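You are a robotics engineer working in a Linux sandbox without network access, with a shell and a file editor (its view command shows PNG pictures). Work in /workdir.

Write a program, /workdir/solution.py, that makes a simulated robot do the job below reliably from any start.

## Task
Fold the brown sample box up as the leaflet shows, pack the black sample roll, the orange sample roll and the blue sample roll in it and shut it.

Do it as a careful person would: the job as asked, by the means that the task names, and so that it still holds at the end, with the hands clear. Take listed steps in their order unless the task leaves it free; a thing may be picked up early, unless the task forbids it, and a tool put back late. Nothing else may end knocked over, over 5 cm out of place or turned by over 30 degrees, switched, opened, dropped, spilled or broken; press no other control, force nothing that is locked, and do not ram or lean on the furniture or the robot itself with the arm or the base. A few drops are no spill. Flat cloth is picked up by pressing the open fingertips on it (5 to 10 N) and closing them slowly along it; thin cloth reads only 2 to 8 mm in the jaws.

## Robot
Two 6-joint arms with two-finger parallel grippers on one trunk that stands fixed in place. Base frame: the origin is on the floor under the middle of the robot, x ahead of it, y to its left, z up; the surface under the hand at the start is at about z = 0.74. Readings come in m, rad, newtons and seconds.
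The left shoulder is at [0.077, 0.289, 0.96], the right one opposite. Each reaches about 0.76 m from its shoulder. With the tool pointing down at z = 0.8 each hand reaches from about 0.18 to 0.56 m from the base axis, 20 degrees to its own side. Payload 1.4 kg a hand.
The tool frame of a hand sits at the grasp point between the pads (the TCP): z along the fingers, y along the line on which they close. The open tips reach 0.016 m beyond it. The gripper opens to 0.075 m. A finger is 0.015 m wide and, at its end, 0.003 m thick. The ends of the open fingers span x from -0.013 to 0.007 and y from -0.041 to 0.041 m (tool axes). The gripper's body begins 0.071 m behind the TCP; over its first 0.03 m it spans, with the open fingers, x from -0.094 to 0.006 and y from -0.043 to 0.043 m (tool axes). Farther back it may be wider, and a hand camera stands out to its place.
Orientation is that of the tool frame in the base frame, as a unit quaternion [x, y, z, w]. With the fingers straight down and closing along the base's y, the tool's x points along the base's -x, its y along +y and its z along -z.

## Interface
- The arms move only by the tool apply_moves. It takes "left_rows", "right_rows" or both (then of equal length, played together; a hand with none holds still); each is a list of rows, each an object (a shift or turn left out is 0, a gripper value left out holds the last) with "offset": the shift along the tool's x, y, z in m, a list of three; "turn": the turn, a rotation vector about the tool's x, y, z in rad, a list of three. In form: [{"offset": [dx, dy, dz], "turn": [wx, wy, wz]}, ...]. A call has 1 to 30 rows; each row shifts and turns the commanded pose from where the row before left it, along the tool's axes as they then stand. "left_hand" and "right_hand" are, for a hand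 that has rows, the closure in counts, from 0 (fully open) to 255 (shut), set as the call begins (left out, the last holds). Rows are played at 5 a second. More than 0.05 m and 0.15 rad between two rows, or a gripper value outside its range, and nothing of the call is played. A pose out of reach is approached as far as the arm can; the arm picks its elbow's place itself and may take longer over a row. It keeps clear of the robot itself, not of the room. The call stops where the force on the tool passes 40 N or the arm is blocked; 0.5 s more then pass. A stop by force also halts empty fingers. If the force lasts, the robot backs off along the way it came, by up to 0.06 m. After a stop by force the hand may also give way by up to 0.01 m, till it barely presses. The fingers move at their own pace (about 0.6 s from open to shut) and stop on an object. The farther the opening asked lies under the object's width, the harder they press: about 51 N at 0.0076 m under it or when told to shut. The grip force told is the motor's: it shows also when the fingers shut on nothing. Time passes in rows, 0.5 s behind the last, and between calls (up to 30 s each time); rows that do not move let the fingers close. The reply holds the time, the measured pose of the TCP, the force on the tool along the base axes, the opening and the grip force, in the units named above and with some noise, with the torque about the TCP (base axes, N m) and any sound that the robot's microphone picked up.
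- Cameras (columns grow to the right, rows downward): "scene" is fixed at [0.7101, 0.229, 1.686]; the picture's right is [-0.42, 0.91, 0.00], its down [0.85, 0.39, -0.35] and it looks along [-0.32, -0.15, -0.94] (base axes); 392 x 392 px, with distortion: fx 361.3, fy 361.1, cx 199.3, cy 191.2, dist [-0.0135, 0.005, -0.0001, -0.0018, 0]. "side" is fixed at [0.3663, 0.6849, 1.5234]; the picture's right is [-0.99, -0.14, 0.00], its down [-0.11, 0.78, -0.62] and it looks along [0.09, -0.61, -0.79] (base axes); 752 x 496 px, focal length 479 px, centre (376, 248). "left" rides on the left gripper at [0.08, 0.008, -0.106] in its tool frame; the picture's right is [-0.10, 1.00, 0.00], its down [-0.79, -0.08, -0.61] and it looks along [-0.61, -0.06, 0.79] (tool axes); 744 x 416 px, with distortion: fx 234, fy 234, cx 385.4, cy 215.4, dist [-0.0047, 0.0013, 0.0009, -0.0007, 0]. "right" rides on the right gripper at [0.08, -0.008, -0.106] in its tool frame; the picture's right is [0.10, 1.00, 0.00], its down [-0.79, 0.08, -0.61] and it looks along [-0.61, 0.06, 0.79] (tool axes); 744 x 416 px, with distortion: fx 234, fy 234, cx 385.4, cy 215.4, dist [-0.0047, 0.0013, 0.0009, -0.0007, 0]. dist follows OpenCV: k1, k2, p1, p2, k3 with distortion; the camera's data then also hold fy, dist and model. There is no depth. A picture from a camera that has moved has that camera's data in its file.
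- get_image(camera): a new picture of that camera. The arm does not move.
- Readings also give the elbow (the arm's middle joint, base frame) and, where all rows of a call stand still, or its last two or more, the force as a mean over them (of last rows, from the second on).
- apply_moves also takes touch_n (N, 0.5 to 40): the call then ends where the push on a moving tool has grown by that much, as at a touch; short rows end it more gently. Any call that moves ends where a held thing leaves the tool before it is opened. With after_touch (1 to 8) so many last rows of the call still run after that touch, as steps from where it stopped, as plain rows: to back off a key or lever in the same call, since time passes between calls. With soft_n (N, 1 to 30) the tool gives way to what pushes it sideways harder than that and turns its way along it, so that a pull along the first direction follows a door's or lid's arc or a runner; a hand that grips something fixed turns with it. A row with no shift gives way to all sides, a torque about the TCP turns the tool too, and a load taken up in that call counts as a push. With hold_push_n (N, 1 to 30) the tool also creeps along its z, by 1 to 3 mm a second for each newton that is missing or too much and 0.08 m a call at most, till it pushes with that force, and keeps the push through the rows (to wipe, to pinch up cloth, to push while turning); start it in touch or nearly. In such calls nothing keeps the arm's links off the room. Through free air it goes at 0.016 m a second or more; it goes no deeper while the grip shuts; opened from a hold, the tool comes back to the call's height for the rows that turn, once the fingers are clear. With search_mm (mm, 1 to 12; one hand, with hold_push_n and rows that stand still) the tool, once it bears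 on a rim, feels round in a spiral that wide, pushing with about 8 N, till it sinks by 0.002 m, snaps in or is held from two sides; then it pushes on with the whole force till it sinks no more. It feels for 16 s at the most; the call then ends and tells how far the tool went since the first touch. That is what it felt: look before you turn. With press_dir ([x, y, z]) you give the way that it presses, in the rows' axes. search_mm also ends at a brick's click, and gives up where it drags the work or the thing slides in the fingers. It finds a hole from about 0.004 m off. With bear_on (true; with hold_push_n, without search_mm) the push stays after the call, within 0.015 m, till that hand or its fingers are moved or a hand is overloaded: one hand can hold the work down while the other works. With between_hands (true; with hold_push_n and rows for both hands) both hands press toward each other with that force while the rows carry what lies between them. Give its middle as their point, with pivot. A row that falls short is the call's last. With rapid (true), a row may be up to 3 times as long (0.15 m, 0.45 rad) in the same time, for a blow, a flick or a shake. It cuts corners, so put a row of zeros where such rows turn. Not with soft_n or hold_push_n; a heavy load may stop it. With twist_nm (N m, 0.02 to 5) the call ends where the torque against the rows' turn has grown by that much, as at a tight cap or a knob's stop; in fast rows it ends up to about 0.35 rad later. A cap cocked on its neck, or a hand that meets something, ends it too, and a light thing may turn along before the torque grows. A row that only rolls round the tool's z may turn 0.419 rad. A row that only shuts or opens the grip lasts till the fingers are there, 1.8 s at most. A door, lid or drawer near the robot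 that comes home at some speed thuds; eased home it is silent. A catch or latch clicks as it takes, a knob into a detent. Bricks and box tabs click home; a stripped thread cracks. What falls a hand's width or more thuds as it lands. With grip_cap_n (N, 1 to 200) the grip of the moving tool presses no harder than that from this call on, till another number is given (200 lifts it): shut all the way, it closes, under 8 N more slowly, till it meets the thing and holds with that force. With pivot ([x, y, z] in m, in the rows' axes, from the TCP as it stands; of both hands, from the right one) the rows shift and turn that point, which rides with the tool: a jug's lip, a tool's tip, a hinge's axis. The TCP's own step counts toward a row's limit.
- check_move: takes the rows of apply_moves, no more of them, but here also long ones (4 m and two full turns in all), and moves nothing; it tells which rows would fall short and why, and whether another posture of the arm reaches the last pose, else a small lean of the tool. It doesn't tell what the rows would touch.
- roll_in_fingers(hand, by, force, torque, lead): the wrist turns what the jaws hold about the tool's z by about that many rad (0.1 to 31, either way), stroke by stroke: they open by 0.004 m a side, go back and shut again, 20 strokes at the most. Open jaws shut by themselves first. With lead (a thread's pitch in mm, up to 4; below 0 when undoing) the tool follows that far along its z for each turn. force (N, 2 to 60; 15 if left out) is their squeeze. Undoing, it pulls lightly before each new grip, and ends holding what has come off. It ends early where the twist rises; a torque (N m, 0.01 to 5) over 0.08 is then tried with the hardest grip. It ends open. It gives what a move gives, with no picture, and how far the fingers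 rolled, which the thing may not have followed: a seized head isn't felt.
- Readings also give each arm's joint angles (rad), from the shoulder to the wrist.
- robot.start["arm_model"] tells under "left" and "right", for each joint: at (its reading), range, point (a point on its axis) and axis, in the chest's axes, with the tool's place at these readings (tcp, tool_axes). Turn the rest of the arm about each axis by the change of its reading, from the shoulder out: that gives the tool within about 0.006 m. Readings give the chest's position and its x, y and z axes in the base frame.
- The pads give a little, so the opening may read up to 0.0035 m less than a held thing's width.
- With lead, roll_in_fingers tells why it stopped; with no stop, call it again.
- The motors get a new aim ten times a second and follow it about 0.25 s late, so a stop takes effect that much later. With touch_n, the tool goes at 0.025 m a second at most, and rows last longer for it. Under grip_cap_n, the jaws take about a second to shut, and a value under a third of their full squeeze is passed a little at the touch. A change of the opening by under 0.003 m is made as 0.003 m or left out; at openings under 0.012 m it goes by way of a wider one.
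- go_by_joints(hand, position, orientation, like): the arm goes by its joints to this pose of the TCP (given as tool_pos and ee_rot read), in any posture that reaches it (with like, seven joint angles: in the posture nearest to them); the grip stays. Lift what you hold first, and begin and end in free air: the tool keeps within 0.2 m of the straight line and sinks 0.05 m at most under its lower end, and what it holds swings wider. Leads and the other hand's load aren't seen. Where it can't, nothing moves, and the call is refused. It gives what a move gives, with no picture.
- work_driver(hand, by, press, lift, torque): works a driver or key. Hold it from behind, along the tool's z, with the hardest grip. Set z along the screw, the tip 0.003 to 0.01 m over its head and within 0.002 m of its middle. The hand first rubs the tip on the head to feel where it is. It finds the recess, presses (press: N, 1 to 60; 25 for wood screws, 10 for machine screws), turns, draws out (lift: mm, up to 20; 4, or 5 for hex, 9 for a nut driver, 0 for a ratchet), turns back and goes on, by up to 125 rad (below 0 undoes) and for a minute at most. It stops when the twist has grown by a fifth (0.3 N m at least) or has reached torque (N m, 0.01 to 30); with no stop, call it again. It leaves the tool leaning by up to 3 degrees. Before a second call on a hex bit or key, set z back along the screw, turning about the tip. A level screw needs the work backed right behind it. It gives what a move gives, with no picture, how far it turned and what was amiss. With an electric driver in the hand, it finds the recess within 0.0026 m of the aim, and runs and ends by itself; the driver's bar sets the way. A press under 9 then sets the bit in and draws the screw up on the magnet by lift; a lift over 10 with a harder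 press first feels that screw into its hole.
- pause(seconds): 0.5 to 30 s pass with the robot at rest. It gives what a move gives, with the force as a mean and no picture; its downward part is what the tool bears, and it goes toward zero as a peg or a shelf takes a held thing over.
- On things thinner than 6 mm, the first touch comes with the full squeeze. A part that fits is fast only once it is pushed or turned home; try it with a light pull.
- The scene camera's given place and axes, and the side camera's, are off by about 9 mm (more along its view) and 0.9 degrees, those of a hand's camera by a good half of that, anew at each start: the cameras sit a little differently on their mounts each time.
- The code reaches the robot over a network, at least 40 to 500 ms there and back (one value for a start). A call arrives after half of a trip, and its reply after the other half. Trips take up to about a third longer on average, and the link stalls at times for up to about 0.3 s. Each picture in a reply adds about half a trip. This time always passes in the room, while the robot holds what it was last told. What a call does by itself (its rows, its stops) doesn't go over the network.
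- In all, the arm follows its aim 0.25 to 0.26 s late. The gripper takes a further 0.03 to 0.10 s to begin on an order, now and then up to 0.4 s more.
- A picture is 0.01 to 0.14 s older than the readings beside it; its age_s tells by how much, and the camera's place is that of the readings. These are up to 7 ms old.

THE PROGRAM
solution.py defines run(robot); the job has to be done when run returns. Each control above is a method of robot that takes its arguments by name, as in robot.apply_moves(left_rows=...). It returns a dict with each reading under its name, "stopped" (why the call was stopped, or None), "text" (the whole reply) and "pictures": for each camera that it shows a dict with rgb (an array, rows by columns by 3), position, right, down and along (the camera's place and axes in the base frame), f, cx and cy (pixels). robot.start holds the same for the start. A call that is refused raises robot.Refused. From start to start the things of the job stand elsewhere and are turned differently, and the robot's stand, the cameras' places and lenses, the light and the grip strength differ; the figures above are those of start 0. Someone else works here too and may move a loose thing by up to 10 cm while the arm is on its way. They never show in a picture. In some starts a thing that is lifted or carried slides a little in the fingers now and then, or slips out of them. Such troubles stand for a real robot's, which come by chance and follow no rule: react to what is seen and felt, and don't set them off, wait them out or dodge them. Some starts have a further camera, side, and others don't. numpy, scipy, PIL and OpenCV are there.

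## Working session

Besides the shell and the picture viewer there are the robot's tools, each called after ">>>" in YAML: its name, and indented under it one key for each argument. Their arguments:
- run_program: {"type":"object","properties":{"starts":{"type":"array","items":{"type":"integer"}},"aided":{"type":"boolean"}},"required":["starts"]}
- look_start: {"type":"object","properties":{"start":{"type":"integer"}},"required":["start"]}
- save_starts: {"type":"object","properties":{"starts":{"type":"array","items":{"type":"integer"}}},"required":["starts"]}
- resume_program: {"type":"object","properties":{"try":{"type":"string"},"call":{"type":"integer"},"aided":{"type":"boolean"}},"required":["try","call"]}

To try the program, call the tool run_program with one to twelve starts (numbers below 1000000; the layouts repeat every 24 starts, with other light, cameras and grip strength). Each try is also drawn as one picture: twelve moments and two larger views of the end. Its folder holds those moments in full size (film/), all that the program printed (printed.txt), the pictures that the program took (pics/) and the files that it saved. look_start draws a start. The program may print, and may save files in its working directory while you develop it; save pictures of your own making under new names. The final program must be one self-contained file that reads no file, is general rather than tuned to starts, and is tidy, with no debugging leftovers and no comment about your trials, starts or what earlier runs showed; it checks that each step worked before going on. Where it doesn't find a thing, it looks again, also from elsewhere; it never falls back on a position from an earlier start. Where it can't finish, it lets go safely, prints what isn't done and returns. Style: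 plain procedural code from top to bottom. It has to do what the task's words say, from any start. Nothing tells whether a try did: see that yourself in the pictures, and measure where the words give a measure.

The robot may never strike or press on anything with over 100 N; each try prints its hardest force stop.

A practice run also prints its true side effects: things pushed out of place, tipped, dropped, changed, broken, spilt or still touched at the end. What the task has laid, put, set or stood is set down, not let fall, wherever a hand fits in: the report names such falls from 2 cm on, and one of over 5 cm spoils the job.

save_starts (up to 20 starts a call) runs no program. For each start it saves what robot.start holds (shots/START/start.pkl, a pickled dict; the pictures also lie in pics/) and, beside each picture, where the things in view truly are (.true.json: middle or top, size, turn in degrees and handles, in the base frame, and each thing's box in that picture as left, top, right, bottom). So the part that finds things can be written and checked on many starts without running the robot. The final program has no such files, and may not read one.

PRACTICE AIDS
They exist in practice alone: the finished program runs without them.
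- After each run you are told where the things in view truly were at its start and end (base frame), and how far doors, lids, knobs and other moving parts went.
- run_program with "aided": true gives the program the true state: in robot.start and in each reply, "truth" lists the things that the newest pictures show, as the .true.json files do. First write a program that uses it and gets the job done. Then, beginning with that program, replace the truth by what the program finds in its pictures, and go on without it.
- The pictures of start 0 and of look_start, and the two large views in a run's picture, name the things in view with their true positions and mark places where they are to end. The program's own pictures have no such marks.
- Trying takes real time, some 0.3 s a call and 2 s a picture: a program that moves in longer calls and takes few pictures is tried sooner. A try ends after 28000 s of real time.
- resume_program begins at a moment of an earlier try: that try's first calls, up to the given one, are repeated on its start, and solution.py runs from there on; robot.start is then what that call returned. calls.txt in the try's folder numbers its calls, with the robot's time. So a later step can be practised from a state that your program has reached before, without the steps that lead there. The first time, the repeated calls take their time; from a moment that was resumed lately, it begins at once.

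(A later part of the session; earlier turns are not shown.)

```bash
cd /workdir; sed -n '/== 7/,$p' runs/072_start73/out.txt | cut -c1-175 | head -75
```

```text
398 t820 == 7 roll the inner wall over a0 cpu39: LS90 RS89 LFE90 RFE90 LBE90 RBE90 FW89 WT80 IW99 LID0/-3 box[413,122,9] e[-2,-14,1]
406 t836  take floor  box[413,124,9] e[2,-8,0] tip[0,-82,19] w8.6 F[-1,-2,1]
418 t855  take FL FL17/1 box[412,108,9] tilt24 e[5,0,0] tip[-1,299,-1] w2.0 F[-1,0,0]
426 t897  overbend BW14/3 LID51/-5 FL-2/1 box[414,127,10] e[1,-11,-1] tip[4,192,195] w2.0 F[3,2,4]
429 t900  let_go BW16/27 LID30/18 FL2/6 box[414,127,10] e[5,10,0] tip[-20,201,205] w25.0 F[0,0,-1]
432 t904  overlook LID30/25 box[414,127,10] e[5,-4,1] tip[5,98,192] w74.9 F[-1,1,-1]
To raise the back wall did not work at once.
443 t922  take FL LID27/22 FL17/4 box[412,109,9] tilt24 e[8,6,2] tip[0,255,126] w2.0 F[-1,-1,0]
451 t965  overbend BW19/17 LID50/22 FL-9/4 box[416,135,8] e[3,-12,3] tip[3,204,187] w2.0 F[-1,2,4]
454 t967  let_go BW28/33 LID36/29 FL-0 box[416,134,8] e[-7,5,-1] tip[-21,202,204] w25.0 F[1,0,-2]
457 t976  overlook  box[416,134,8] e[2,-19,0] tip[-48,80,221] w74.9 F[1,-2,2]
457 t976 == 8 raise the back wall a1 cpu46: LS90 RS89 LFE90 RFE90 LBE90 RBE90? FW90 WT80 IW101 BW28 LID33/28 box[416,134,8] e[2,-19,0]
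460 t984  carry_for BW25/30 box[400,89,34] e[3,-9,1] tip[1,-82,18] w8.6 F[2,-1,1]
471 t1000  take RW RW9/-1 box[400,88,35] e[4,11,0] tip[98,188,131] w2.0 F[-1,-1,0]
476 t1041  overbend BW30/28 RW93/-1 box[400,91,34] e[4,8,1] tip[73,150,151] w2.0 F[3,0,0]
479 t1043  let_go  box[400,91,34] e[7,1,1] tip[77,170,189] w25.0 F[-2,0,0]
482 t1053  overlook  box[400,91,34] e[0,-13,1] tip[-38,93,216] w74.9 F[3,-4,3]
485 t1062  carry_for  box[513,-40,20] e[2,-5,0] tip[0,-81,23] w8.6 F[5,0,-1]
495 t1080  take LW LW15/5 box[512,-39,20] e[-4,-8,-1] tip[-97,185,133] w2.0 F[0,-1,0]
500 t1121  overbend LID25/34 LW91/5 box[516,-40,20] e[-8,-7,-1] tip[-73,171,138] w2.0 F[1,0,-1]
503 t1124   LOOK True q[0.66] BW26/13 LID25/47 box[517,-40,20] e[4,3,2] tip[-83,185,183] w25.0 F[-1,1,-2]
503 t1124  let_go BW26/13 LID25/47 box[517,-40,20] e[4,3,2] tip[-83,185,183] w25.0 F[-1,1,-2]
506 t1131  overlook BW25/12 LID25/41 RW90/84 box[518,-39,20] e[4,-13,0] tip[-37,120,199] w74.9 F[-1,2,-2]
508 t1135  overlook BW26/15 LID25/36 box[518,-39,20] e[2,-23,2] tip[-83,101,181] w74.9 F[1,-3,1]
510 t1141  overlook BW29/16 LID25/35 box[518,-39,20] e[2,-16,0] tip[-23,118,186] w74.9 F[-2,2,-1]
To fold the lid's wings in did not work at once.
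520 t1156  take RW BW27/16 LID26/34 RW98/88 box[518,-39,20] e[5,-15,0] tip[74,194,125] w2.0 F[0,0,1]
525 t1194  overbend BW33/16 LID27/34 RW94/88 box[518,-37,20] e[5,-17,0] tip[77,170,139] w2.0 F[-5,2,-3]
528 t1197  let_go BW27/22 RW90 box[518,-37,20] e[8,-9,0] tip[73,178,190] w25.0 F[1,0,-2]
531 t1205  overlook  box[518,-37,20] e[-3,-16,0] tip[-81,90,195] w74.9 F[0,-2,0]
540 t1221  take LW LW96/87 box[518,-36,20] e[-2,-10,-1] tip[-76,181,135] w2.0 F[-1,1,0]
545 t1259  overbend LID26/31 LW93/87 box[520,-38,20] e[-4,-8,-1] tip[-76,186,133] w2.0 F[3,-4,0]
548 t1262  let_go LW89 box[520,-38,20] e[-1,-6,-1] tip[-79,202,168] w25.0 F[0,0,-1]
551 t1271  overlook  box[521,-38,20] e[-4,-15,0] tip[-85,97,196] w74.9 F[1,-3,2]
553 t1274  overlook  box[521,-38,20] e[-4,-17,0] tip[-89,90,195] w74.9 F[-1,3,-2]
553 t1274 == 9 fold the lid's wings in a1 cpu73: LS90 RS89/91 LFE90 RFE90 LBE89 RBE89/91 FW90/88 WT81/79 IW100 BW27/24 LID26 FL-3? LW89/87 RW90?/96 box[521,-38,20] e[-4,-17,0]
556 t1286  carry_for  box[516,-39,5] e[-1,-6,0] tip[3,-81,18] w8.6 F[-6,-2,0]
566 t1301  take FL FL11/-3 box[517,-38,5] e[4,0,-4] tip[2,226,157] w2.3 F[0,-1,0]
571 t1340  overbend BW12/25 FL73/-3 box[519,-36,3] e[2,-2,-2] tip[13,242,122] w2.0 F[-2,-1,0]
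574 t1342   LOOK True q[0.54] BW12/20 FL71/58 box[519,-36,3] e[-2,5,-2] tip[-19,226,139] w25.0 F[1,0,-1]
574 t1342  let_go BW12/20 FL71/58 box[519,-36,3] e[-2,5,-2] tip[-19,226,139] w25.0 F[1,0,-1]
577 t1348  overlook  box[519,-36,3] e[-1,-7,0] tip[-60,148,197] w74.9 F[4,-2,0]
577 t1348 == 10 fold the lid's flap in a0 cpu82: LS90 RS89/92 LFE90 RFE90 LBE89 RBE89?/94 FW90 WT81/79 IW100 BW12/14 LID29/27 FL71/73 LW89 RW90?/94 box[519,-36,3] e[-1,-7,0]
580 t1355  carry_for BW5/13 box[455,-41,4] e[-2,-4,1] tip[1,-82,17] w8.6 F[-2,-2,0]
592 t1374  push_lid BW46/13 LID76/26 box[454,-41,4] e[-1,11,1] tip[-3,31,144] w0.0 F[-6,5,2]
594 t1410  leave_lid BW17/13 LID39/26 box[454,-41,5] e[-1,11,0]
597 t1417  overlook BW17/23 LID39/34 box[454,-41,5] e[-2,-7,0] tip[-51,96,223] w74.9 F[0,0,1]
To stand the lid up did not work at once.
608 t1435  push_lid BW45/24 LID77/34 RW89/94 box[454,-41,5] e[-18,15,-3] tip[-3,29,145] w0.0 F[-3,3,1]
610 t1471  leave_lid BW19/24 LID40/34 RW89/94 box[454,-41,5] e[-18,15,-3]
613 t1477  overlook BW19/25 LID40/34 box[454,-41,5] e[-3,-5,0] tip[-62,100,225] w74.9 F[1,-3,0]
613 t1477 == 11 stand the lid up a1 cpu88: LS90 RS89/91 LFE90 RFE90 LBE90/92 RBE89?/92 FW90/89 WT81/79 IW100 BW19/25 LID40/34 FL71/74 LW87 RW89?/95 box[454,-41,5] e[-3,-5,0]
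617 t1482  let_go BW17/23 LID40/33 box[454,-41,5] e[1,-3,0] tip[-13,-85,57] w29.6 F[2,1,-2]
  locate black [550,-310,740] e [13,9,0]
  see_roll 623 black [543,-316,726] e [6,3,-14]
  see_roll 626 black [543,-319,728] e [6,0,-11]
629 t1506  pick_roll black BW17/23 LID40/33 box[454,-41,5] e[1,-3,0] tip[66,-280,1] w51.5 F[1,0,2]
643 t1525  set_roll_down BW16/23 LID40/33 box[454,-40,5] e[2,-5,-1]
646 t1528  overlook BW16/22 LID40/33 box[454,-40,5] e[3,-6,0] tip[-56,3,212] w74.9 F[1,0,1]
646 t1528 == 12 pack the black roll a0 cpu89: LS90 RS89?/91 LFE90 RFE90? LBE90 RBE90? FW89 WT80/78 IW99 BW16/22 LID40/33 FL71/74 LW87 RW89/93 box[454,-40,5] e[3,-6,0]
  locate orange [410,-310,740] e [18,9,0]
  see_roll 651 orange [398,-317,722] e [6,2,-17]
  see_roll 654 orange [400,-321,726] e [8,-2,-14]
657 t1547  pick_roll orange LID40/33 box[454,-40,5] e[3,-6,0] tip[-77,-267,1] w50.3 F[-1,1,6]
671 t1566  set_roll_down BW16/22 box[454,-40,5] e[2,-4,0]
674 t1569  overlook LID40/34 box[454,-40,5] e[4,-6,0] tip[-57,4,208] w74.9 F[2,1,0]
674 t1569 == 13 pack the orange roll a0 cpu90: LS90 RS89?/91 LFE90 RFE90? LBE90 RBE90? FW89 WT80/78 IW99 BW16/21 LID40/34 FL71/74 LW87 RW89/94 box[454,-40,5] e[4,-6,0]
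  locate blue [310,-320,740] e [12,1,0]
  see_roll 679 blue [301,-318,728] e [3,3,-12]
  see_roll 682 blue [302,-320,729] e [4,1,-10]
685 t1587  pick_roll blue LID40/34 box[454,-40,5] e[4,-6,0] tip[-177,-254,3] w50.7 F[-1,1,7]
699 t1606  set_roll_down BW16/22 box[454,-40,5] e[1,-3,0]
702 t1610  overlook LID39/34 box[454,-40,5] e[4,-6,0] tip[-59,2,208] w74.9 F[1,0,0]
702 t1610 == 14 pack the blue roll a0 cpu91: LS90 RS89? LFE90 RFE90? LBE90/91 RBE90? FW89 WT80/78 IW99 BW16/20 LID39/34 FL71/74 LW87 RW89/94 box[454,-40,5] e[4,-6,0]
721 t1638  push_lid BW47/22 LID76/36 LW83/88 box[454,-47,3] e[-4,20,1] tip[0,17,140] w0.0 F[-2,8,13]
```

```bash
cd /workdir && sed -n '/== 4/,$p' runs/072_start87/out.txt | cut -c1-200 | head -50; sed -n '/== 5/,/== 7/p' runs/072_start91/out.txt | cut -c1-200
```

```text
243 t434 == 4 fold the back ears in a0 cpu27: LS84 RS92 RFE-25 LBE89/92 RBE88/92 box[380,103,1] e[6,-3,3]
253 t453  take RS  box[378,103,1] e[5,-11,-4] tip[78,30,13] w2.1 F[1,0,1]
254 t455  carry_for RS87/93 box[381,17,24] tilt3 e[-3,-12,-4] tip[83,29,22] w2.1 F[0,1,-1]
257 t458  let_go  box[381,17,24] e[0,-11,-4] tip[78,32,64] w30.0 F[-2,2,-1]
264 t468  hold_down  box[381,17,24] e[-4,-9,-3] tip[-6,119,1] w0.0 F[-1,1,19]
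274 t479  take LFE LFE15/-1 box[378,15,23] e[-7,5,4] tip[-82,-110,20] w2.1 F[2,-1,0]
280 t504  overbend LFE86/143 box[378,15,23] e[-3,1,3] tip[-59,-88,25] w2.1 F[-1,0,1]
283 t506  let_go  box[378,15,23] e[-3,-4,2] tip[-49,-85,59] w25.1 F[1,1,-3]
Trouble when trying to fold the front ears in: the right hand did not get where it was sent
293 t523  let_all_go  box[376,18,23] e[-1,-7,2]
296 t531  survey  box[376,18,23] e[-13,-2,1]
299 t539  overlook  box[376,18,23] e[1,-18,-4] tip[-23,-37,122] w74.7 F[0,1,0]
301 t544  overlook  box[376,18,23] e[4,-19,-3] tip[-7,-29,114] w74.7 F[1,-2,0]
308 t559  hold_down  box[376,18,23] e[-7,-10,-3] tip[-14,121,1] w0.0 F[0,4,25]
Trouble when trying to fold the front ears in: the right hand did not get where it was sent
317 t572  let_all_go  box[372,16,24] e[-3,-8,-4]
320 t580  survey  box[372,16,24] e[-12,-2,0]
323 t588  overlook  box[372,16,24] e[-1,-15,-4] tip[8,-38,125] w74.9 F[0,1,1]
325 t593  overlook  box[372,16,24] e[2,-20,-4] tip[-15,-32,114] w74.9 F[0,-3,0]
332 t605  hold_down  box[372,16,24] e[-2,-20,-3] tip[-14,122,0] w0.0 F[-2,1,23]
Trouble when trying to fold the front ears in: the right hand did not get where it was sent
341 t621  let_all_go  box[369,18,24] e[1,-22,-3]
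344 t632  survey  box[369,18,24] e[-13,-1,1]
347 t640  overlook  box[369,18,24] e[-3,-15,-4] tip[8,-41,124] w74.9 F[4,-4,1]
349 t646  overlook  box[369,18,24] e[1,-21,-3] tip[-7,-24,115] w74.9 F[0,-1,0]
355 t656  hold_down  box[369,18,24] e[1,-15,-2] tip[-17,126,-2] w0.0 F[-2,4,26]
Trouble when trying to fold the front ears in: the right hand did not get where it was sent
364 t668  let_all_go  box[374,17,24] e[-4,-14,-2]
367 t676  survey  box[374,17,24] e[-13,-2,0]
370 t685  overlook  box[374,17,24] e[-2,-15,-4] tip[6,-41,126] w75.0 F[-1,2,-1]
372 t688  overlook  box[374,17,24] e[-2,-16,-5] tip[10,-57,125] w75.0 F[-3,6,-2]
   | 378 ap  left hand out of reach, approached as far as the arm can: row 5 (row 5: the arm would meet the robot's body; short by 0.009 m and 0.035 rad)
379 t699  hold_down  box[373,17,24] e[-3,-10,-2] tip[-11,119,5] w0.0 F[0,1,4]
Trouble when trying to fold the front ears in: the right hand did not get where it was sent
The job is not done: I could not fold the front ears in, nor any step after that.
388 t714  let_all_go  box[373,17,24] e[-3,-10,-2]
END step 5 t722 LS84? RS87? LFE86 RFE-25? LBE89 RBE88 FW0/3
281 t551 == 5 fold the front ears in a0 cpu31: LS88 RS89 LFE86/84 RFE86 LBE87 RBE88 box[352,1,14] e[3,9,6]
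292 t572  take RS  box[353,3,13] e[3,5,-2] tip[79,-46,18] w2.3 F[0,0,2]
296 t591  carry_for FW29 box[320,27,51] e[-5,3,-1] tip[84,-45,22] w2.1 F[-1,1,0]
299 t593  let_go  box[320,27,51] e[-2,8,-3] tip[77,-43,58] w30.0 F[-1,-1,0]
302 t599  overlook  box[320,27,51] e[-3,7,-2] tip[1,-63,123] w75.0 F[9,-2,1]
302 t599 == 6 raise the front wall a0 cpu34: LS88 RS89/91 LFE85 RFE85 LBE87/89 RBE88 FW29/31 box[320,27,51] e[-3,7,-2]
302 t599  square_sides  box[320,27,51] e[-3,7,-2]
   | 310 ap stopped in row 11 (left hand): the force on the tool passed its limit at 42 N (t 
Trouble when trying to roll the inner wall over: stopped in row 11 (left hand): the force on the tool passed its limit at 42 N (the readings are from after the stop); the commanded pose is now the mea
314 t624  let_all_go  box[311,27,51] e[13,18,7]
317 t630  survey  box[311,27,51] e[9,4,0]
320 t639  overlook  box[311,27,51] e[3,2,7] tip[-1,-58,115] w75.0 F[-1,-3,1]
320 t639  square_sides FW29/89 WT1/79 IW1/100 box[311,27,51] e[3,2,7]
329 t656  take floor FW23/89 WT1/79 IW1/100 box[314,32,53] e[-6,1,-2] tip[-35,-84,15] w2.1 F[-1,0,2]
Trouble when trying to roll the inner wall over: the pinch did not bring the inner wall to the front wall
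334 t663  let_all_go FW23/89 WT1/79 IW1/100 box[315,31,53] e[-7,2,-2]
337 t668  survey WT1/66 IW1/90 box[315,31,53] e[8,5,0]
339 t676  overlook WT1/67 IW1/104 box[315,31,53] e[7,8,6] tip[-42,-54,113] w75.0 F[0,2,0]
339 t676  square_sides FW23/89 WT1/79 IW1/100 box[315,31,53] e[7,8,6]
350 t697  take floor LFE90 FW22/89 WT1/79 IW1/100 box[314,32,53] e[-2,6,-1] tip[-35,-83,16] w2.1 F[-1,-1,1]
Trouble when trying to roll the inner wall over: the pinch did not bring the inner wall to the front wall
355 t705  let_all_go LFE86/90 FW23/89 WT1/79 IW1/100 box[314,32,53] e[-2,6,-1]
358 t710  survey WT1/67 IW1/91 box[314,32,53] e[9,5,0]
360 t717  overlook WT1/71 IW1/90 box[314,32,53] e[5,0,7] tip[-2,-57,115] w75.0 F[0,4,-1]
360 t717 == 7 roll the inner wall over a3 cpu52: LS88 RS89 LFE86/90 RFE85/90 LBE87 RBE88 FW23/89 WT1/79 IW1/100 LID-0/-4 box[314,32,53] e[5,0,7]
```

```bash
cd /workdir; ls; wc -l src/*.py
```

```text
__pycache__
exp
log.pkl
mk
pics
runs
shots
solution.py
src
start0
tools
v
   316 src/a_arm.py
   124 src/b_box.py
   297 src/c_see.py
   298 src/d_look.py
   458 src/e_fold.py
   139 src/f_front.py
   259 src/g_lid.py
   174 src/h_rolls.py
    91 src/i_run.py
    89 src/z_dev.py
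  2245 total
```

```bash
cd /workdir; cat src/f_front.py src/g_lid.py
```

```text
# ------------------------------------------------------------------ the front wall

STRIP = ('front wall', 'wall top', 'inner wall')
ROLL_WIDTH, ROLL_AT = 0.05, -0.036
LOCKED, SPRUNG = dict(zip(STRIP, (89, 79, 100))), dict(zip(STRIP, (55, 50, 55)))

# the folds of the strip; the tool's lean; the push along v and z
ROLL_OVER = [(21, 0, 0, 20, 0, 0), (36, 1, 1, 28, 0, 1), (55, 3, 2, 28, 1, 1), (76, 6, 4, 25, 2, 0), (88, 14, 9, 20, 3, -1),
             (89, 35, 12, 14, 3, -3), (89, 55, 12, 8, 2, -5)]


def tipping_ways():
    """Ways to hold a side wall and tip the box forward about its front crease."""
    tips = np.array([spin(X, angle, np.array([0, -0.0866, 0])) for angle in np.linspace(0, 55, 6)])
    grips = wall_grips([(slant, v) for v in (-0.045, -0.033) for slant in (22, 12, 32, 0)])
    return np.concatenate([grips[:, None] @ BACK, tips @ grips[:, None]], 1)


def tip_box():
    """Tip the box onto its front wall: the table bends that wall, which then stays off the table."""
    move_box_for(('right', tipping_ways()))
    tools = choose('right', tipping_ways())[1:]
    park('left')
    take('right', side_at(tools[0]), tools[0])
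    move('right', *[pushing('right', tool, -min(3 + i, 6) * Z) for i, tool in enumerate(tools[1:])], turn_step=0.07)
    wait(8)
    move('right', *[command_for('right', tool) for tool in tools[::-1]])
    expect(10, {'front wall': 28})
    carry_for('right', tools[0], *roll_over_needs())
    let_go('right', tools[0], 0.03)


def roll_over_ways():
    """The finger that is nearer to the lid follows one spot of the inner wall; the other ends outside the front wall."""
    ways, bent = [], [now.folds[panel] - 12 for panel in STRIP]
    for pitch in (25, 18, 32):
        tools = [tip_at(carried(frame('inner wall', dict(zip(STRIP, np.maximum(folds, bent)))), (ROLL_AT, -0.16, 0)),
                        spin(X, lean) @ downward(0, pitch), TIP + Y * (ROLL_WIDTH / 2 + 0.001))
                 for *folds, lean, _, _ in ROLL_OVER]
        pinch, aside = [tip_at((ROLL_AT, -0.0832, z), downward(0, each)) for z, each in ((0.009, pitch), (0.015, 38))]
        start = shift(0, -0.025, 0) @ tools[0]
        ways.append([shift(0.06 * Z) @ start, start, *tools, pinch, aside, shift(0.06 * Z) @ aside])
    return np.array(ways)


def top_press_ways():
    tools = np.array([tip_at((0.064, -0.081, 0.041), downward(yaw, pitch))
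                      for yaw, pitch in ((-70, 0), (-70, -10), (65, -12), (65, -20))])
    return np.stack([tools, shift(0.025, 0.04, 0.05) @ tools, shift(-0.03 * Z) @ tools], 1)


def roll_over_needs():
    ways = roll_over_ways()
    return [('right', ways[:, [1, 3, 5, 7, 9, 10]]), ('left', top_press_ways()), ('left', top_press_ways()[:, :2], ways[0, -2]),
            ('left', floor_holds(0.025))]


def press_wall_top():
    """Press on the wall top, a little farther in or out each time, till the tabs click into their slots."""
    tool, vantage = choose('left', top_press_ways()[:, :2], other_arm('left'))
    withdraw('left')
    approach('left', vantage, 0)
    for offset in (0, -0.004, 0.004, -0.008, 0.008):
        aim = shift(offset * Y) @ tool
        settle('left', command_for('left', shift(0.014 * Z) @ aim))
        for push in (5, 12, 19, 25):
            move('left', pushing('left', aim, -push * Z), step=0.008)
            if now.clicked or tip_in_box('left')[2] < 0.026:
                break
        move('left', command_for('left', shift(0.02 * Z) @ aim))
        if now.clicked:
            break
    move('left', command_for('left', vantage))


def push_inner_wall_down(top, bottom):
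    """Down from where the finger has got to, no harder than it takes; if the ears are in the way, also backward."""
    top = shift((tip_in_box('right') - carried(top, TIP)) * Y) @ top
    low, high = carried(np.array([bottom, top]), TIP)[:, 2]
    effort, height = 8, tip_in_box('right')[2]
    while effort < 28 and height > low + 0.004:
        tool = blend(bottom, top, np.interp(height - 0.006, (low, high), (0, 1)))
        push = [0, min(0.7 * (18 - effort), 1 if height > 0.044 else -4), -min(effort, 18)]
        move('right', pushing('right', tool, push), step=0.012, **jaws('right', ROLL_WIDTH if height > 0.035 else 0.044))
        before, height = height, tip_in_box('right')[2]
        effort = effort + 3 if height > before - 0.003 else max(effort - 1.5, 6)
    if height > 0.024:
        raise Stuck('the inner wall does not pass the ears')


def lead_strip_over(way):
    """While the left hand holds the floor down, one right finger leads the strip up, over the ears and down."""
    above, start, *tools, pinch, _, _ = way
    hold_down('left', floor_holds(0.025), way, -25 * Z)
    approach('right', above, ROLL_WIDTH)
    move('right', command_for('right', start), step=0.01)
    correct('right', command_for('right', start), 4)
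    for tool, stage in zip(tools, ROLL_OVER):
        move('right', pushing('right', tool, [0, *stage[-2:]]), step=0.012)
    push_inner_wall_down(tools[-1], pinch)


def roll_front_wall_over():
    """Lead the strip over unless it is there already, pinch it shut, and press it home with the other hand."""
    square_sides()
    move_box_for(*roll_over_needs())
    way = choose('right', roll_over_ways())
    pinch, aside, clear = way[-3:]
    now.clicked = False
    if now.folds['inner wall'] < 90:
        lead_strip_over(way)
    else:
        park('left')
        take('right', 'floor', shift(0.006 * Z) @ pinch, 0.044)
    move('right', *[command_for('right', pinch)] * 5, **jaws('right', 0))
    for _ in range(3):
        if opening('right') > 0.01:
            set_jaws('right', 0, rows=5)
    if not 0.0065 < opening('right') < 0.013:
        raise Stuck('the pinch did not bring the inner wall to the front wall')
    set_jaws('right', 0, 14)
    move('right', command_for('right', aside))
    expect(3, {**dict.fromkeys(SIDES, 89), **dict.fromkeys(FRONT_EARS, 90), **dict(zip(STRIP, (90, 73, 107)))})
    if not now.clicked:
        press_wall_top()
    expect(3, LOCKED if now.clicked else SPRUNG)
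    set_jaws('right', 0.03 if now.clicked else 0.075, rows=3)
    move('right', reading('right'), command_for('right', clear))


def front_wall_holds():
    """The wall can also stand with its tabs just short of their slots, so the click counts too."""
    overlook('left', STRIP[:1])
    if now.clicked and now.folds['front wall'] > 75 or best_match(now.view, now.seen['left'], SPRUNG, LOCKED):
        expect(1, {**dict.fromkeys(SIDES, 89), **dict.fromkeys(FRONT_EARS, 90), **LOCKED})
        return now.clicked or now.attempt > 2
    return False


# ------------------------------------------------------------------ the back wall, and the lid's wings and flap

LID = 'back wall', 'lid'
NOSE = spin(X, 25, np.array([0, -0.088, 0]))
WINGS_IN, FLAP_REST = 87, (71, 82)
FLAP_GRIPS = grips_on((0, 0.3), -90 + np.array([0, 15, -15, 30, -30]))


def lid_tilt():
    return now.folds['back wall'] + now.folds['lid']


def front_holds():
    tools = np.array([tip_at((u, -0.083, 0.018), downward(yaw, pitch)) for pitch in (15, 0, 28)
                      for u in (0, -0.03) for yaw in (0, 180)])
    return np.stack([tools, tools @ BACK, shift(-0.015 * Z) @ tools, NOSE @ tools], 1)


def hold_front(*needs):
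    """Grip the finished front wall, carry the box to where it suits the needs, and press it on the table."""
    if now.hold is None:
        move_box_for(('right', front_holds()))
        park('left')
        tool = choose('right', front_holds())[0]
        take('right', 'floor', tool)
        now.hold = tool
    needs = (*needs, ('right', np.array([[now.hold, shift(-0.015 * Z) @ now.hold, NOSE @ now.hold]])))
    if better_place(*needs) is not None:
        move('right', command_for('right', now.hold))
        look('right')
        carry_for('right', now.hold, *needs)
    bear_down()


def bear_down():
    move('right', pushing('right', now.hold, -14 * Z), step=0.012)


def release_front():
    move('right', reading('right'))
    let_go('right', in_box('right'), 0.03)
    now.hold = None


def led(panel, grip, tilts, angles, pulls=0.0):
    """Tool poses that lead a held panel through tilts of the lid and angles of its own, and pull the lid taut."""
    return [shift(0, pull * cos(tilt), pull * sin(tilt))
            @ frame(panel, {**now.folds, 'back wall': tilt - now.folds['lid'], panel: angle}) @ grip
            for tilt, angle, pull in np.broadcast(tilts, angles, pulls)]


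def with_ends(tools):
    return [tools[0] @ BACK, *tools, tools[-1] @ BACK]


def swing_ways():
    """A slack lid would bend at its own crease, and not at the back wall's."""
    first = NOSE @ frame('lid flap', {**now.folds, 'lid flap': now.folds['lid flap'] + SLACK})
    tilts, pulls = (45, 58, 70, 83, 97, 80, 62), np.array([5, 10, 14, 14, 14, 10, 3]) / 1000
    return np.array([with_ends([first @ grip, *led('lid flap', grip, tilts, 0, pulls)]) for grip in FLAP_GRIPS])


def raise_back_wall():
    """The right hand tips the box forward, so that the left can take the lid by its flap and swing it up."""
    hold_front(('left', swing_ways()))
    way = choose('left', swing_ways(), other_arm('left'))
    move('right', *[command_for('right', shift(0.003 * Z) @ blend(now.hold, NOSE @ now.hold, part)) for part in (0, 1.06)])
    flat, now.box = now.box, now.box @ NOSE
    expect(5, {panel: now.folds[panel] for panel in LID})
    take('left', 'lid flap', inverse(NOSE) @ way[1], 0.04, look_from=0.025)
    now.seen['left'], now.box = now.seen['left'] @ inverse(NOSE), flat
    move('left', command_for('left', blend(way[1], way[2], 0.5)))
    move('right', command_for('right', now.hold))
    bear_down()
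    overbend('left', way, 30, 8)
    expect(8, {'back wall': 36, 'lid': 10, 'lid flap': 0})
    let_go('left', way[-2])


def lid_is_up(tilt):
    overlook('left', LID)
    return lid_tilt() > tilt and now.folds['back wall'] > 28 - 5 * now.attempt


def wing_ways(wing, last):
    su, first = np.sign(PANELS[wing][1][0]), now.folds[wing] + 10
    turns = [*(first + (last - first) * np.array([0, 0.2, 0.4, 0.6, 0.8, 1, 0.8])), rest_after(wing, last)]
    grips = [grips_on((0.098 * su, 0.257), [-90 - su * slant])[int((su > 0) == camera_in)]
             for camera_in, slant in ((True, 20), (True, 10), (True, 30), (True, 0), (False, 35), (False, 48))]
    return np.array([with_ends(led(wing, grip, lid_tilt() + rise * np.array([0, 0.5, 0.9, 1, 1, 1, 1, 0.6]), turns))
                     for grip in grips for rise in (15, 0, 30)])


def flap_ways(last):
    rest, pulls = rest_after('lid flap', last), np.array([0, 4, 6, 6, 6, 6, 4, 0]) / 1000
    turns = [*np.linspace(now.folds['lid flap'] + SLACK, last, 6), (last + rest) / 2, rest]
    return np.array([with_ends(led('lid flap', grip, [*np.linspace(lid_tilt(), low, 6), low + 5, min(lid_tilt(), low + 15)],
                                   turns, pulls)) for low in (38, 30, 22) for grip in FLAP_GRIPS])


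def fold_in_air(panel, ways, last):
    """Take a panel of the raised lid by its faces, turn it well past square and keep it there a while."""
    hold_front(('left', ways[:, ::2]), ('left', ways))
    way = choose('left', ways, other_arm('left'))
    take('left', panel, way[1], 0.045)
    overbend('left', way, 30 if last > 120 else 0.5, 8)
    expect(8, {panel: rest_after(panel, last), **{each: now.folds[each] for each in LID}})
    let_go('left', way[-2])


def fold_wings():
    for wing in [wing for wing in WINGS if now.folds[wing] < WINGS_IN]:
        aim = 154 + now.attempt
        if now.folds[wing] < 40 and rate_places(('left', wing_ways(wing, aim)[:, ::2]), ('right', front_holds())).max() < 0.3:
            fold_in_air(wing, wing_ways(wing, 100), 100)
            overlook('left', WINGS)
        fold_in_air(wing, wing_ways(wing, aim), aim)
        overlook('left', WINGS)


def fold_flap():
    """The flap is left a little short of square: its spring against the front wall is what keeps the lid shut."""
    aim = 48 if now.folds['lid flap'] > FLAP_REST[1] else 131 + 3 * now.attempt
    fold_in_air('lid flap', flap_ways(aim), aim)


# ------------------------------------------------------------------ pushing the lid

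LID_PUSHES = [(lean, aside) for lean in (48, 38) for aside in (10, 0, 25)]


def lid_push(first, last, lean, aside):
    """The shut fingers follow one spot on the back of the lid: their poses, and the directions in which they push."""
    tools, pushes = [], []
    for tilt in np.arange(first, last + 1, 3):
        back = min(0.8 * tilt, 86)
        lid = frame('lid', {'back wall': back, 'lid': tilt - back})
        leant = np.interp(tilt, (60, 130), (lean, 22))
        spot = (0, 0.25, -0.002 - 0.04 * max(sin(110 - tilt - leant), 0))
        tools.append(tip_at(carried(lid, spot), spin(-X, leant) @ downward(0, aside)))
        pushes.append(lid[:3, :3] @ (Z - np.interp(tilt, (60, 100, 140, 175), (0, 0.5, 0.5, 0)) * Y))
    return np.array(tools), np.array(pushes)


def lid_push_ways():
    ways = [lid_push(35, 180, *each)[0][::8] for each in LID_PUSHES]
    return np.array([[shift(0, 0.06, 0.07) @ way[0], shift(0.03 * Y) @ way[0], *way] for way in ways])


def push_lid(last):
    """Push the lid forward, as hard as the hand's lag asks for, till it is there or sticks. The poses so far."""
    tools, pushes = lid_push(min(lid_tilt(), 110), last, *LID_PUSHES[best_way('left', lid_push_ways())[0]])
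    approach('left', shift(0, 0.06, 0.07) @ tools[0], 0)
    move('left', command_for('left', shift(0.035 * Y) @ tools[0]))
    tips, done, force, stride, most = carried(tools, TIP), 0, 2, 4, 6
    for _ in tools:
        aim = min(done + stride, len(tools) - 1)
        move('left', pushing('left', tools[aim], force * pushes[aim]), step=0.015)
        before, tip = done, tip_in_box('left')
        done = np.linalg.norm(tips[:aim + stride] - tip, axis=1).argmin()
        if done >= len(tools) - 2 or (force >= most and done <= before):
            break
        force = np.clip(force + np.clip(200 * (tips[aim] - tip) @ pushes[aim], -2, 2), 0, most)
    return tools[:done + 1]


def leave_lid(tools):
    """Back along the way that the lid was pushed, so that it cannot spring."""
    move('left', *[command_for('left', shift(0.004 * Z) @ tool) for tool in tools[::-3]],
         command_for('left', shift(0, 0.05, 0.05) @ tools[0]), step=0.02)


def stop_ways():
    """The shut fingers against the front wall, clear of it, over it, and past it."""
    tools = np.array([tip_at((0, -0.094, 0.014), spin(X, lean) @ downward(yaw, pitch))
                      for lean in (27, 33) for yaw in (0, 180) for pitch in (0, 15, -15)])
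    return np.stack([shift(0, v, z) @ tools for v, z in ((0, 0), (-0.025, 0.06), (-0.005, 0.035), (0.026, 0.035))], 1)


def closing_needs():
    return [('left', lid_push_ways()), ('right', stop_ways())]


def bend_lid_up():
    """While the box is still held, bend the lid well forward, so that it will stand up out of the way."""
    hold_front(*closing_needs(), *[('right', packing_ways(slot)) for slot in SLOTS])
    tools = push_lid(124)
    wait(30)
    leave_lid(tools)
    expect(8, {'back wall': 47, 'lid': 13})


def lower_lid(height, most):
    """Press the lid down, with so many newtons at most. Whether the left fingertips got to this height."""
    stalls, level = 0, tip_in_box('left')[2]
    while stalls < 2 and level > height + 0.002:
        down = now.box[:3, :3] @ ((0.04 - level) / 0.15 * Y - Z) * min(level - height, 0.01)
        move('left', trailed('left', shift(down) @ reading('left'), most), step=0.008)
        before, level = level, tip_in_box('left')[2]
        stalls = stalls + 1 if level > before - 0.0015 else 0
    return level < height + 0.006


def tuck_flap(over, past):
    """Just above the front wall the right fingers push the flap in, farther each time, till the lid goes down."""
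    move('right', reading('right'), command_for('right', shift(-0.004 * Y) @ in_box('right')))
    settle('right', command_for('right', over), 4)
    expect(8, {'back wall': 89, 'lid': 91 - np.degrees(np.arcsin(np.clip((tip_in_box('left')[2] - 0.042) / 0.1256, 0, 1)))})
    look('right')
    correct('right', command_for('right', over), 4)
    lower_lid(0.073, 5)
    hovering, tucked = now.command['left'], False
    height = min(tip_in_box('left')[2], 0.076) - 0.019
    for farther in (0, 0.006, 0.012):
        correct('right', command_for('right', shift(farther * Y) @ past), 10, 5)
        tucked = lower_lid(height, 8)
        if tucked:
            break
        move('left', hovering, step=0.008)
    move('right', command_for('right', over), step=0.008)
    return tucked


def press_lid_home():
    """Kept shut a while, the creases lose some of their spring. The fingers then rise slowly."""
    lower_lid(0.038, 10)
    down = in_box('left')
    move('left', pushing('left', shift(-0.003 * Z) @ down, -8 * Z), step=0.008)
    wait(30)
    move('left', command_for('left', down), command_for('left', shift(0.04 * Z) @ down), step=0.003)


def shut_lid():
    """The right fingers keep the box from sliding while the left hand pushes the lid over and down."""
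    if now.attempt and lid_tilt() < 115:
        clear_walls()
    if better_place(*closing_needs()) is not None:
        hold_front(*closing_needs())
        release_front()
    stop, clear, over, past = choose('right', stop_ways())
    approach('right', clear, 0)
    settle('right', command_for('right', stop), 4)
    tools = push_lid(155)
    if tip_in_box('left')[2] < 0.12 and tuck_flap(over, past):
        press_lid_home()
        tools = tools[len(tools) // 3:]
    leave_lid(tools)
    move('right', command_for('right', clear))


def lid_is_shut():
    """A lid whose flap is not inside springs up. So look first from afar, and then from near by."""
    for hand in SIGN:
        park(hand)
    best_match(picture('scene'), now.box, *[dict(zip(LID, folds)) for folds in ((88, 90), (54, 57), (52, 38), (42, 18))])
    overlook('left', LID)
    return lid_tilt() > 173
```

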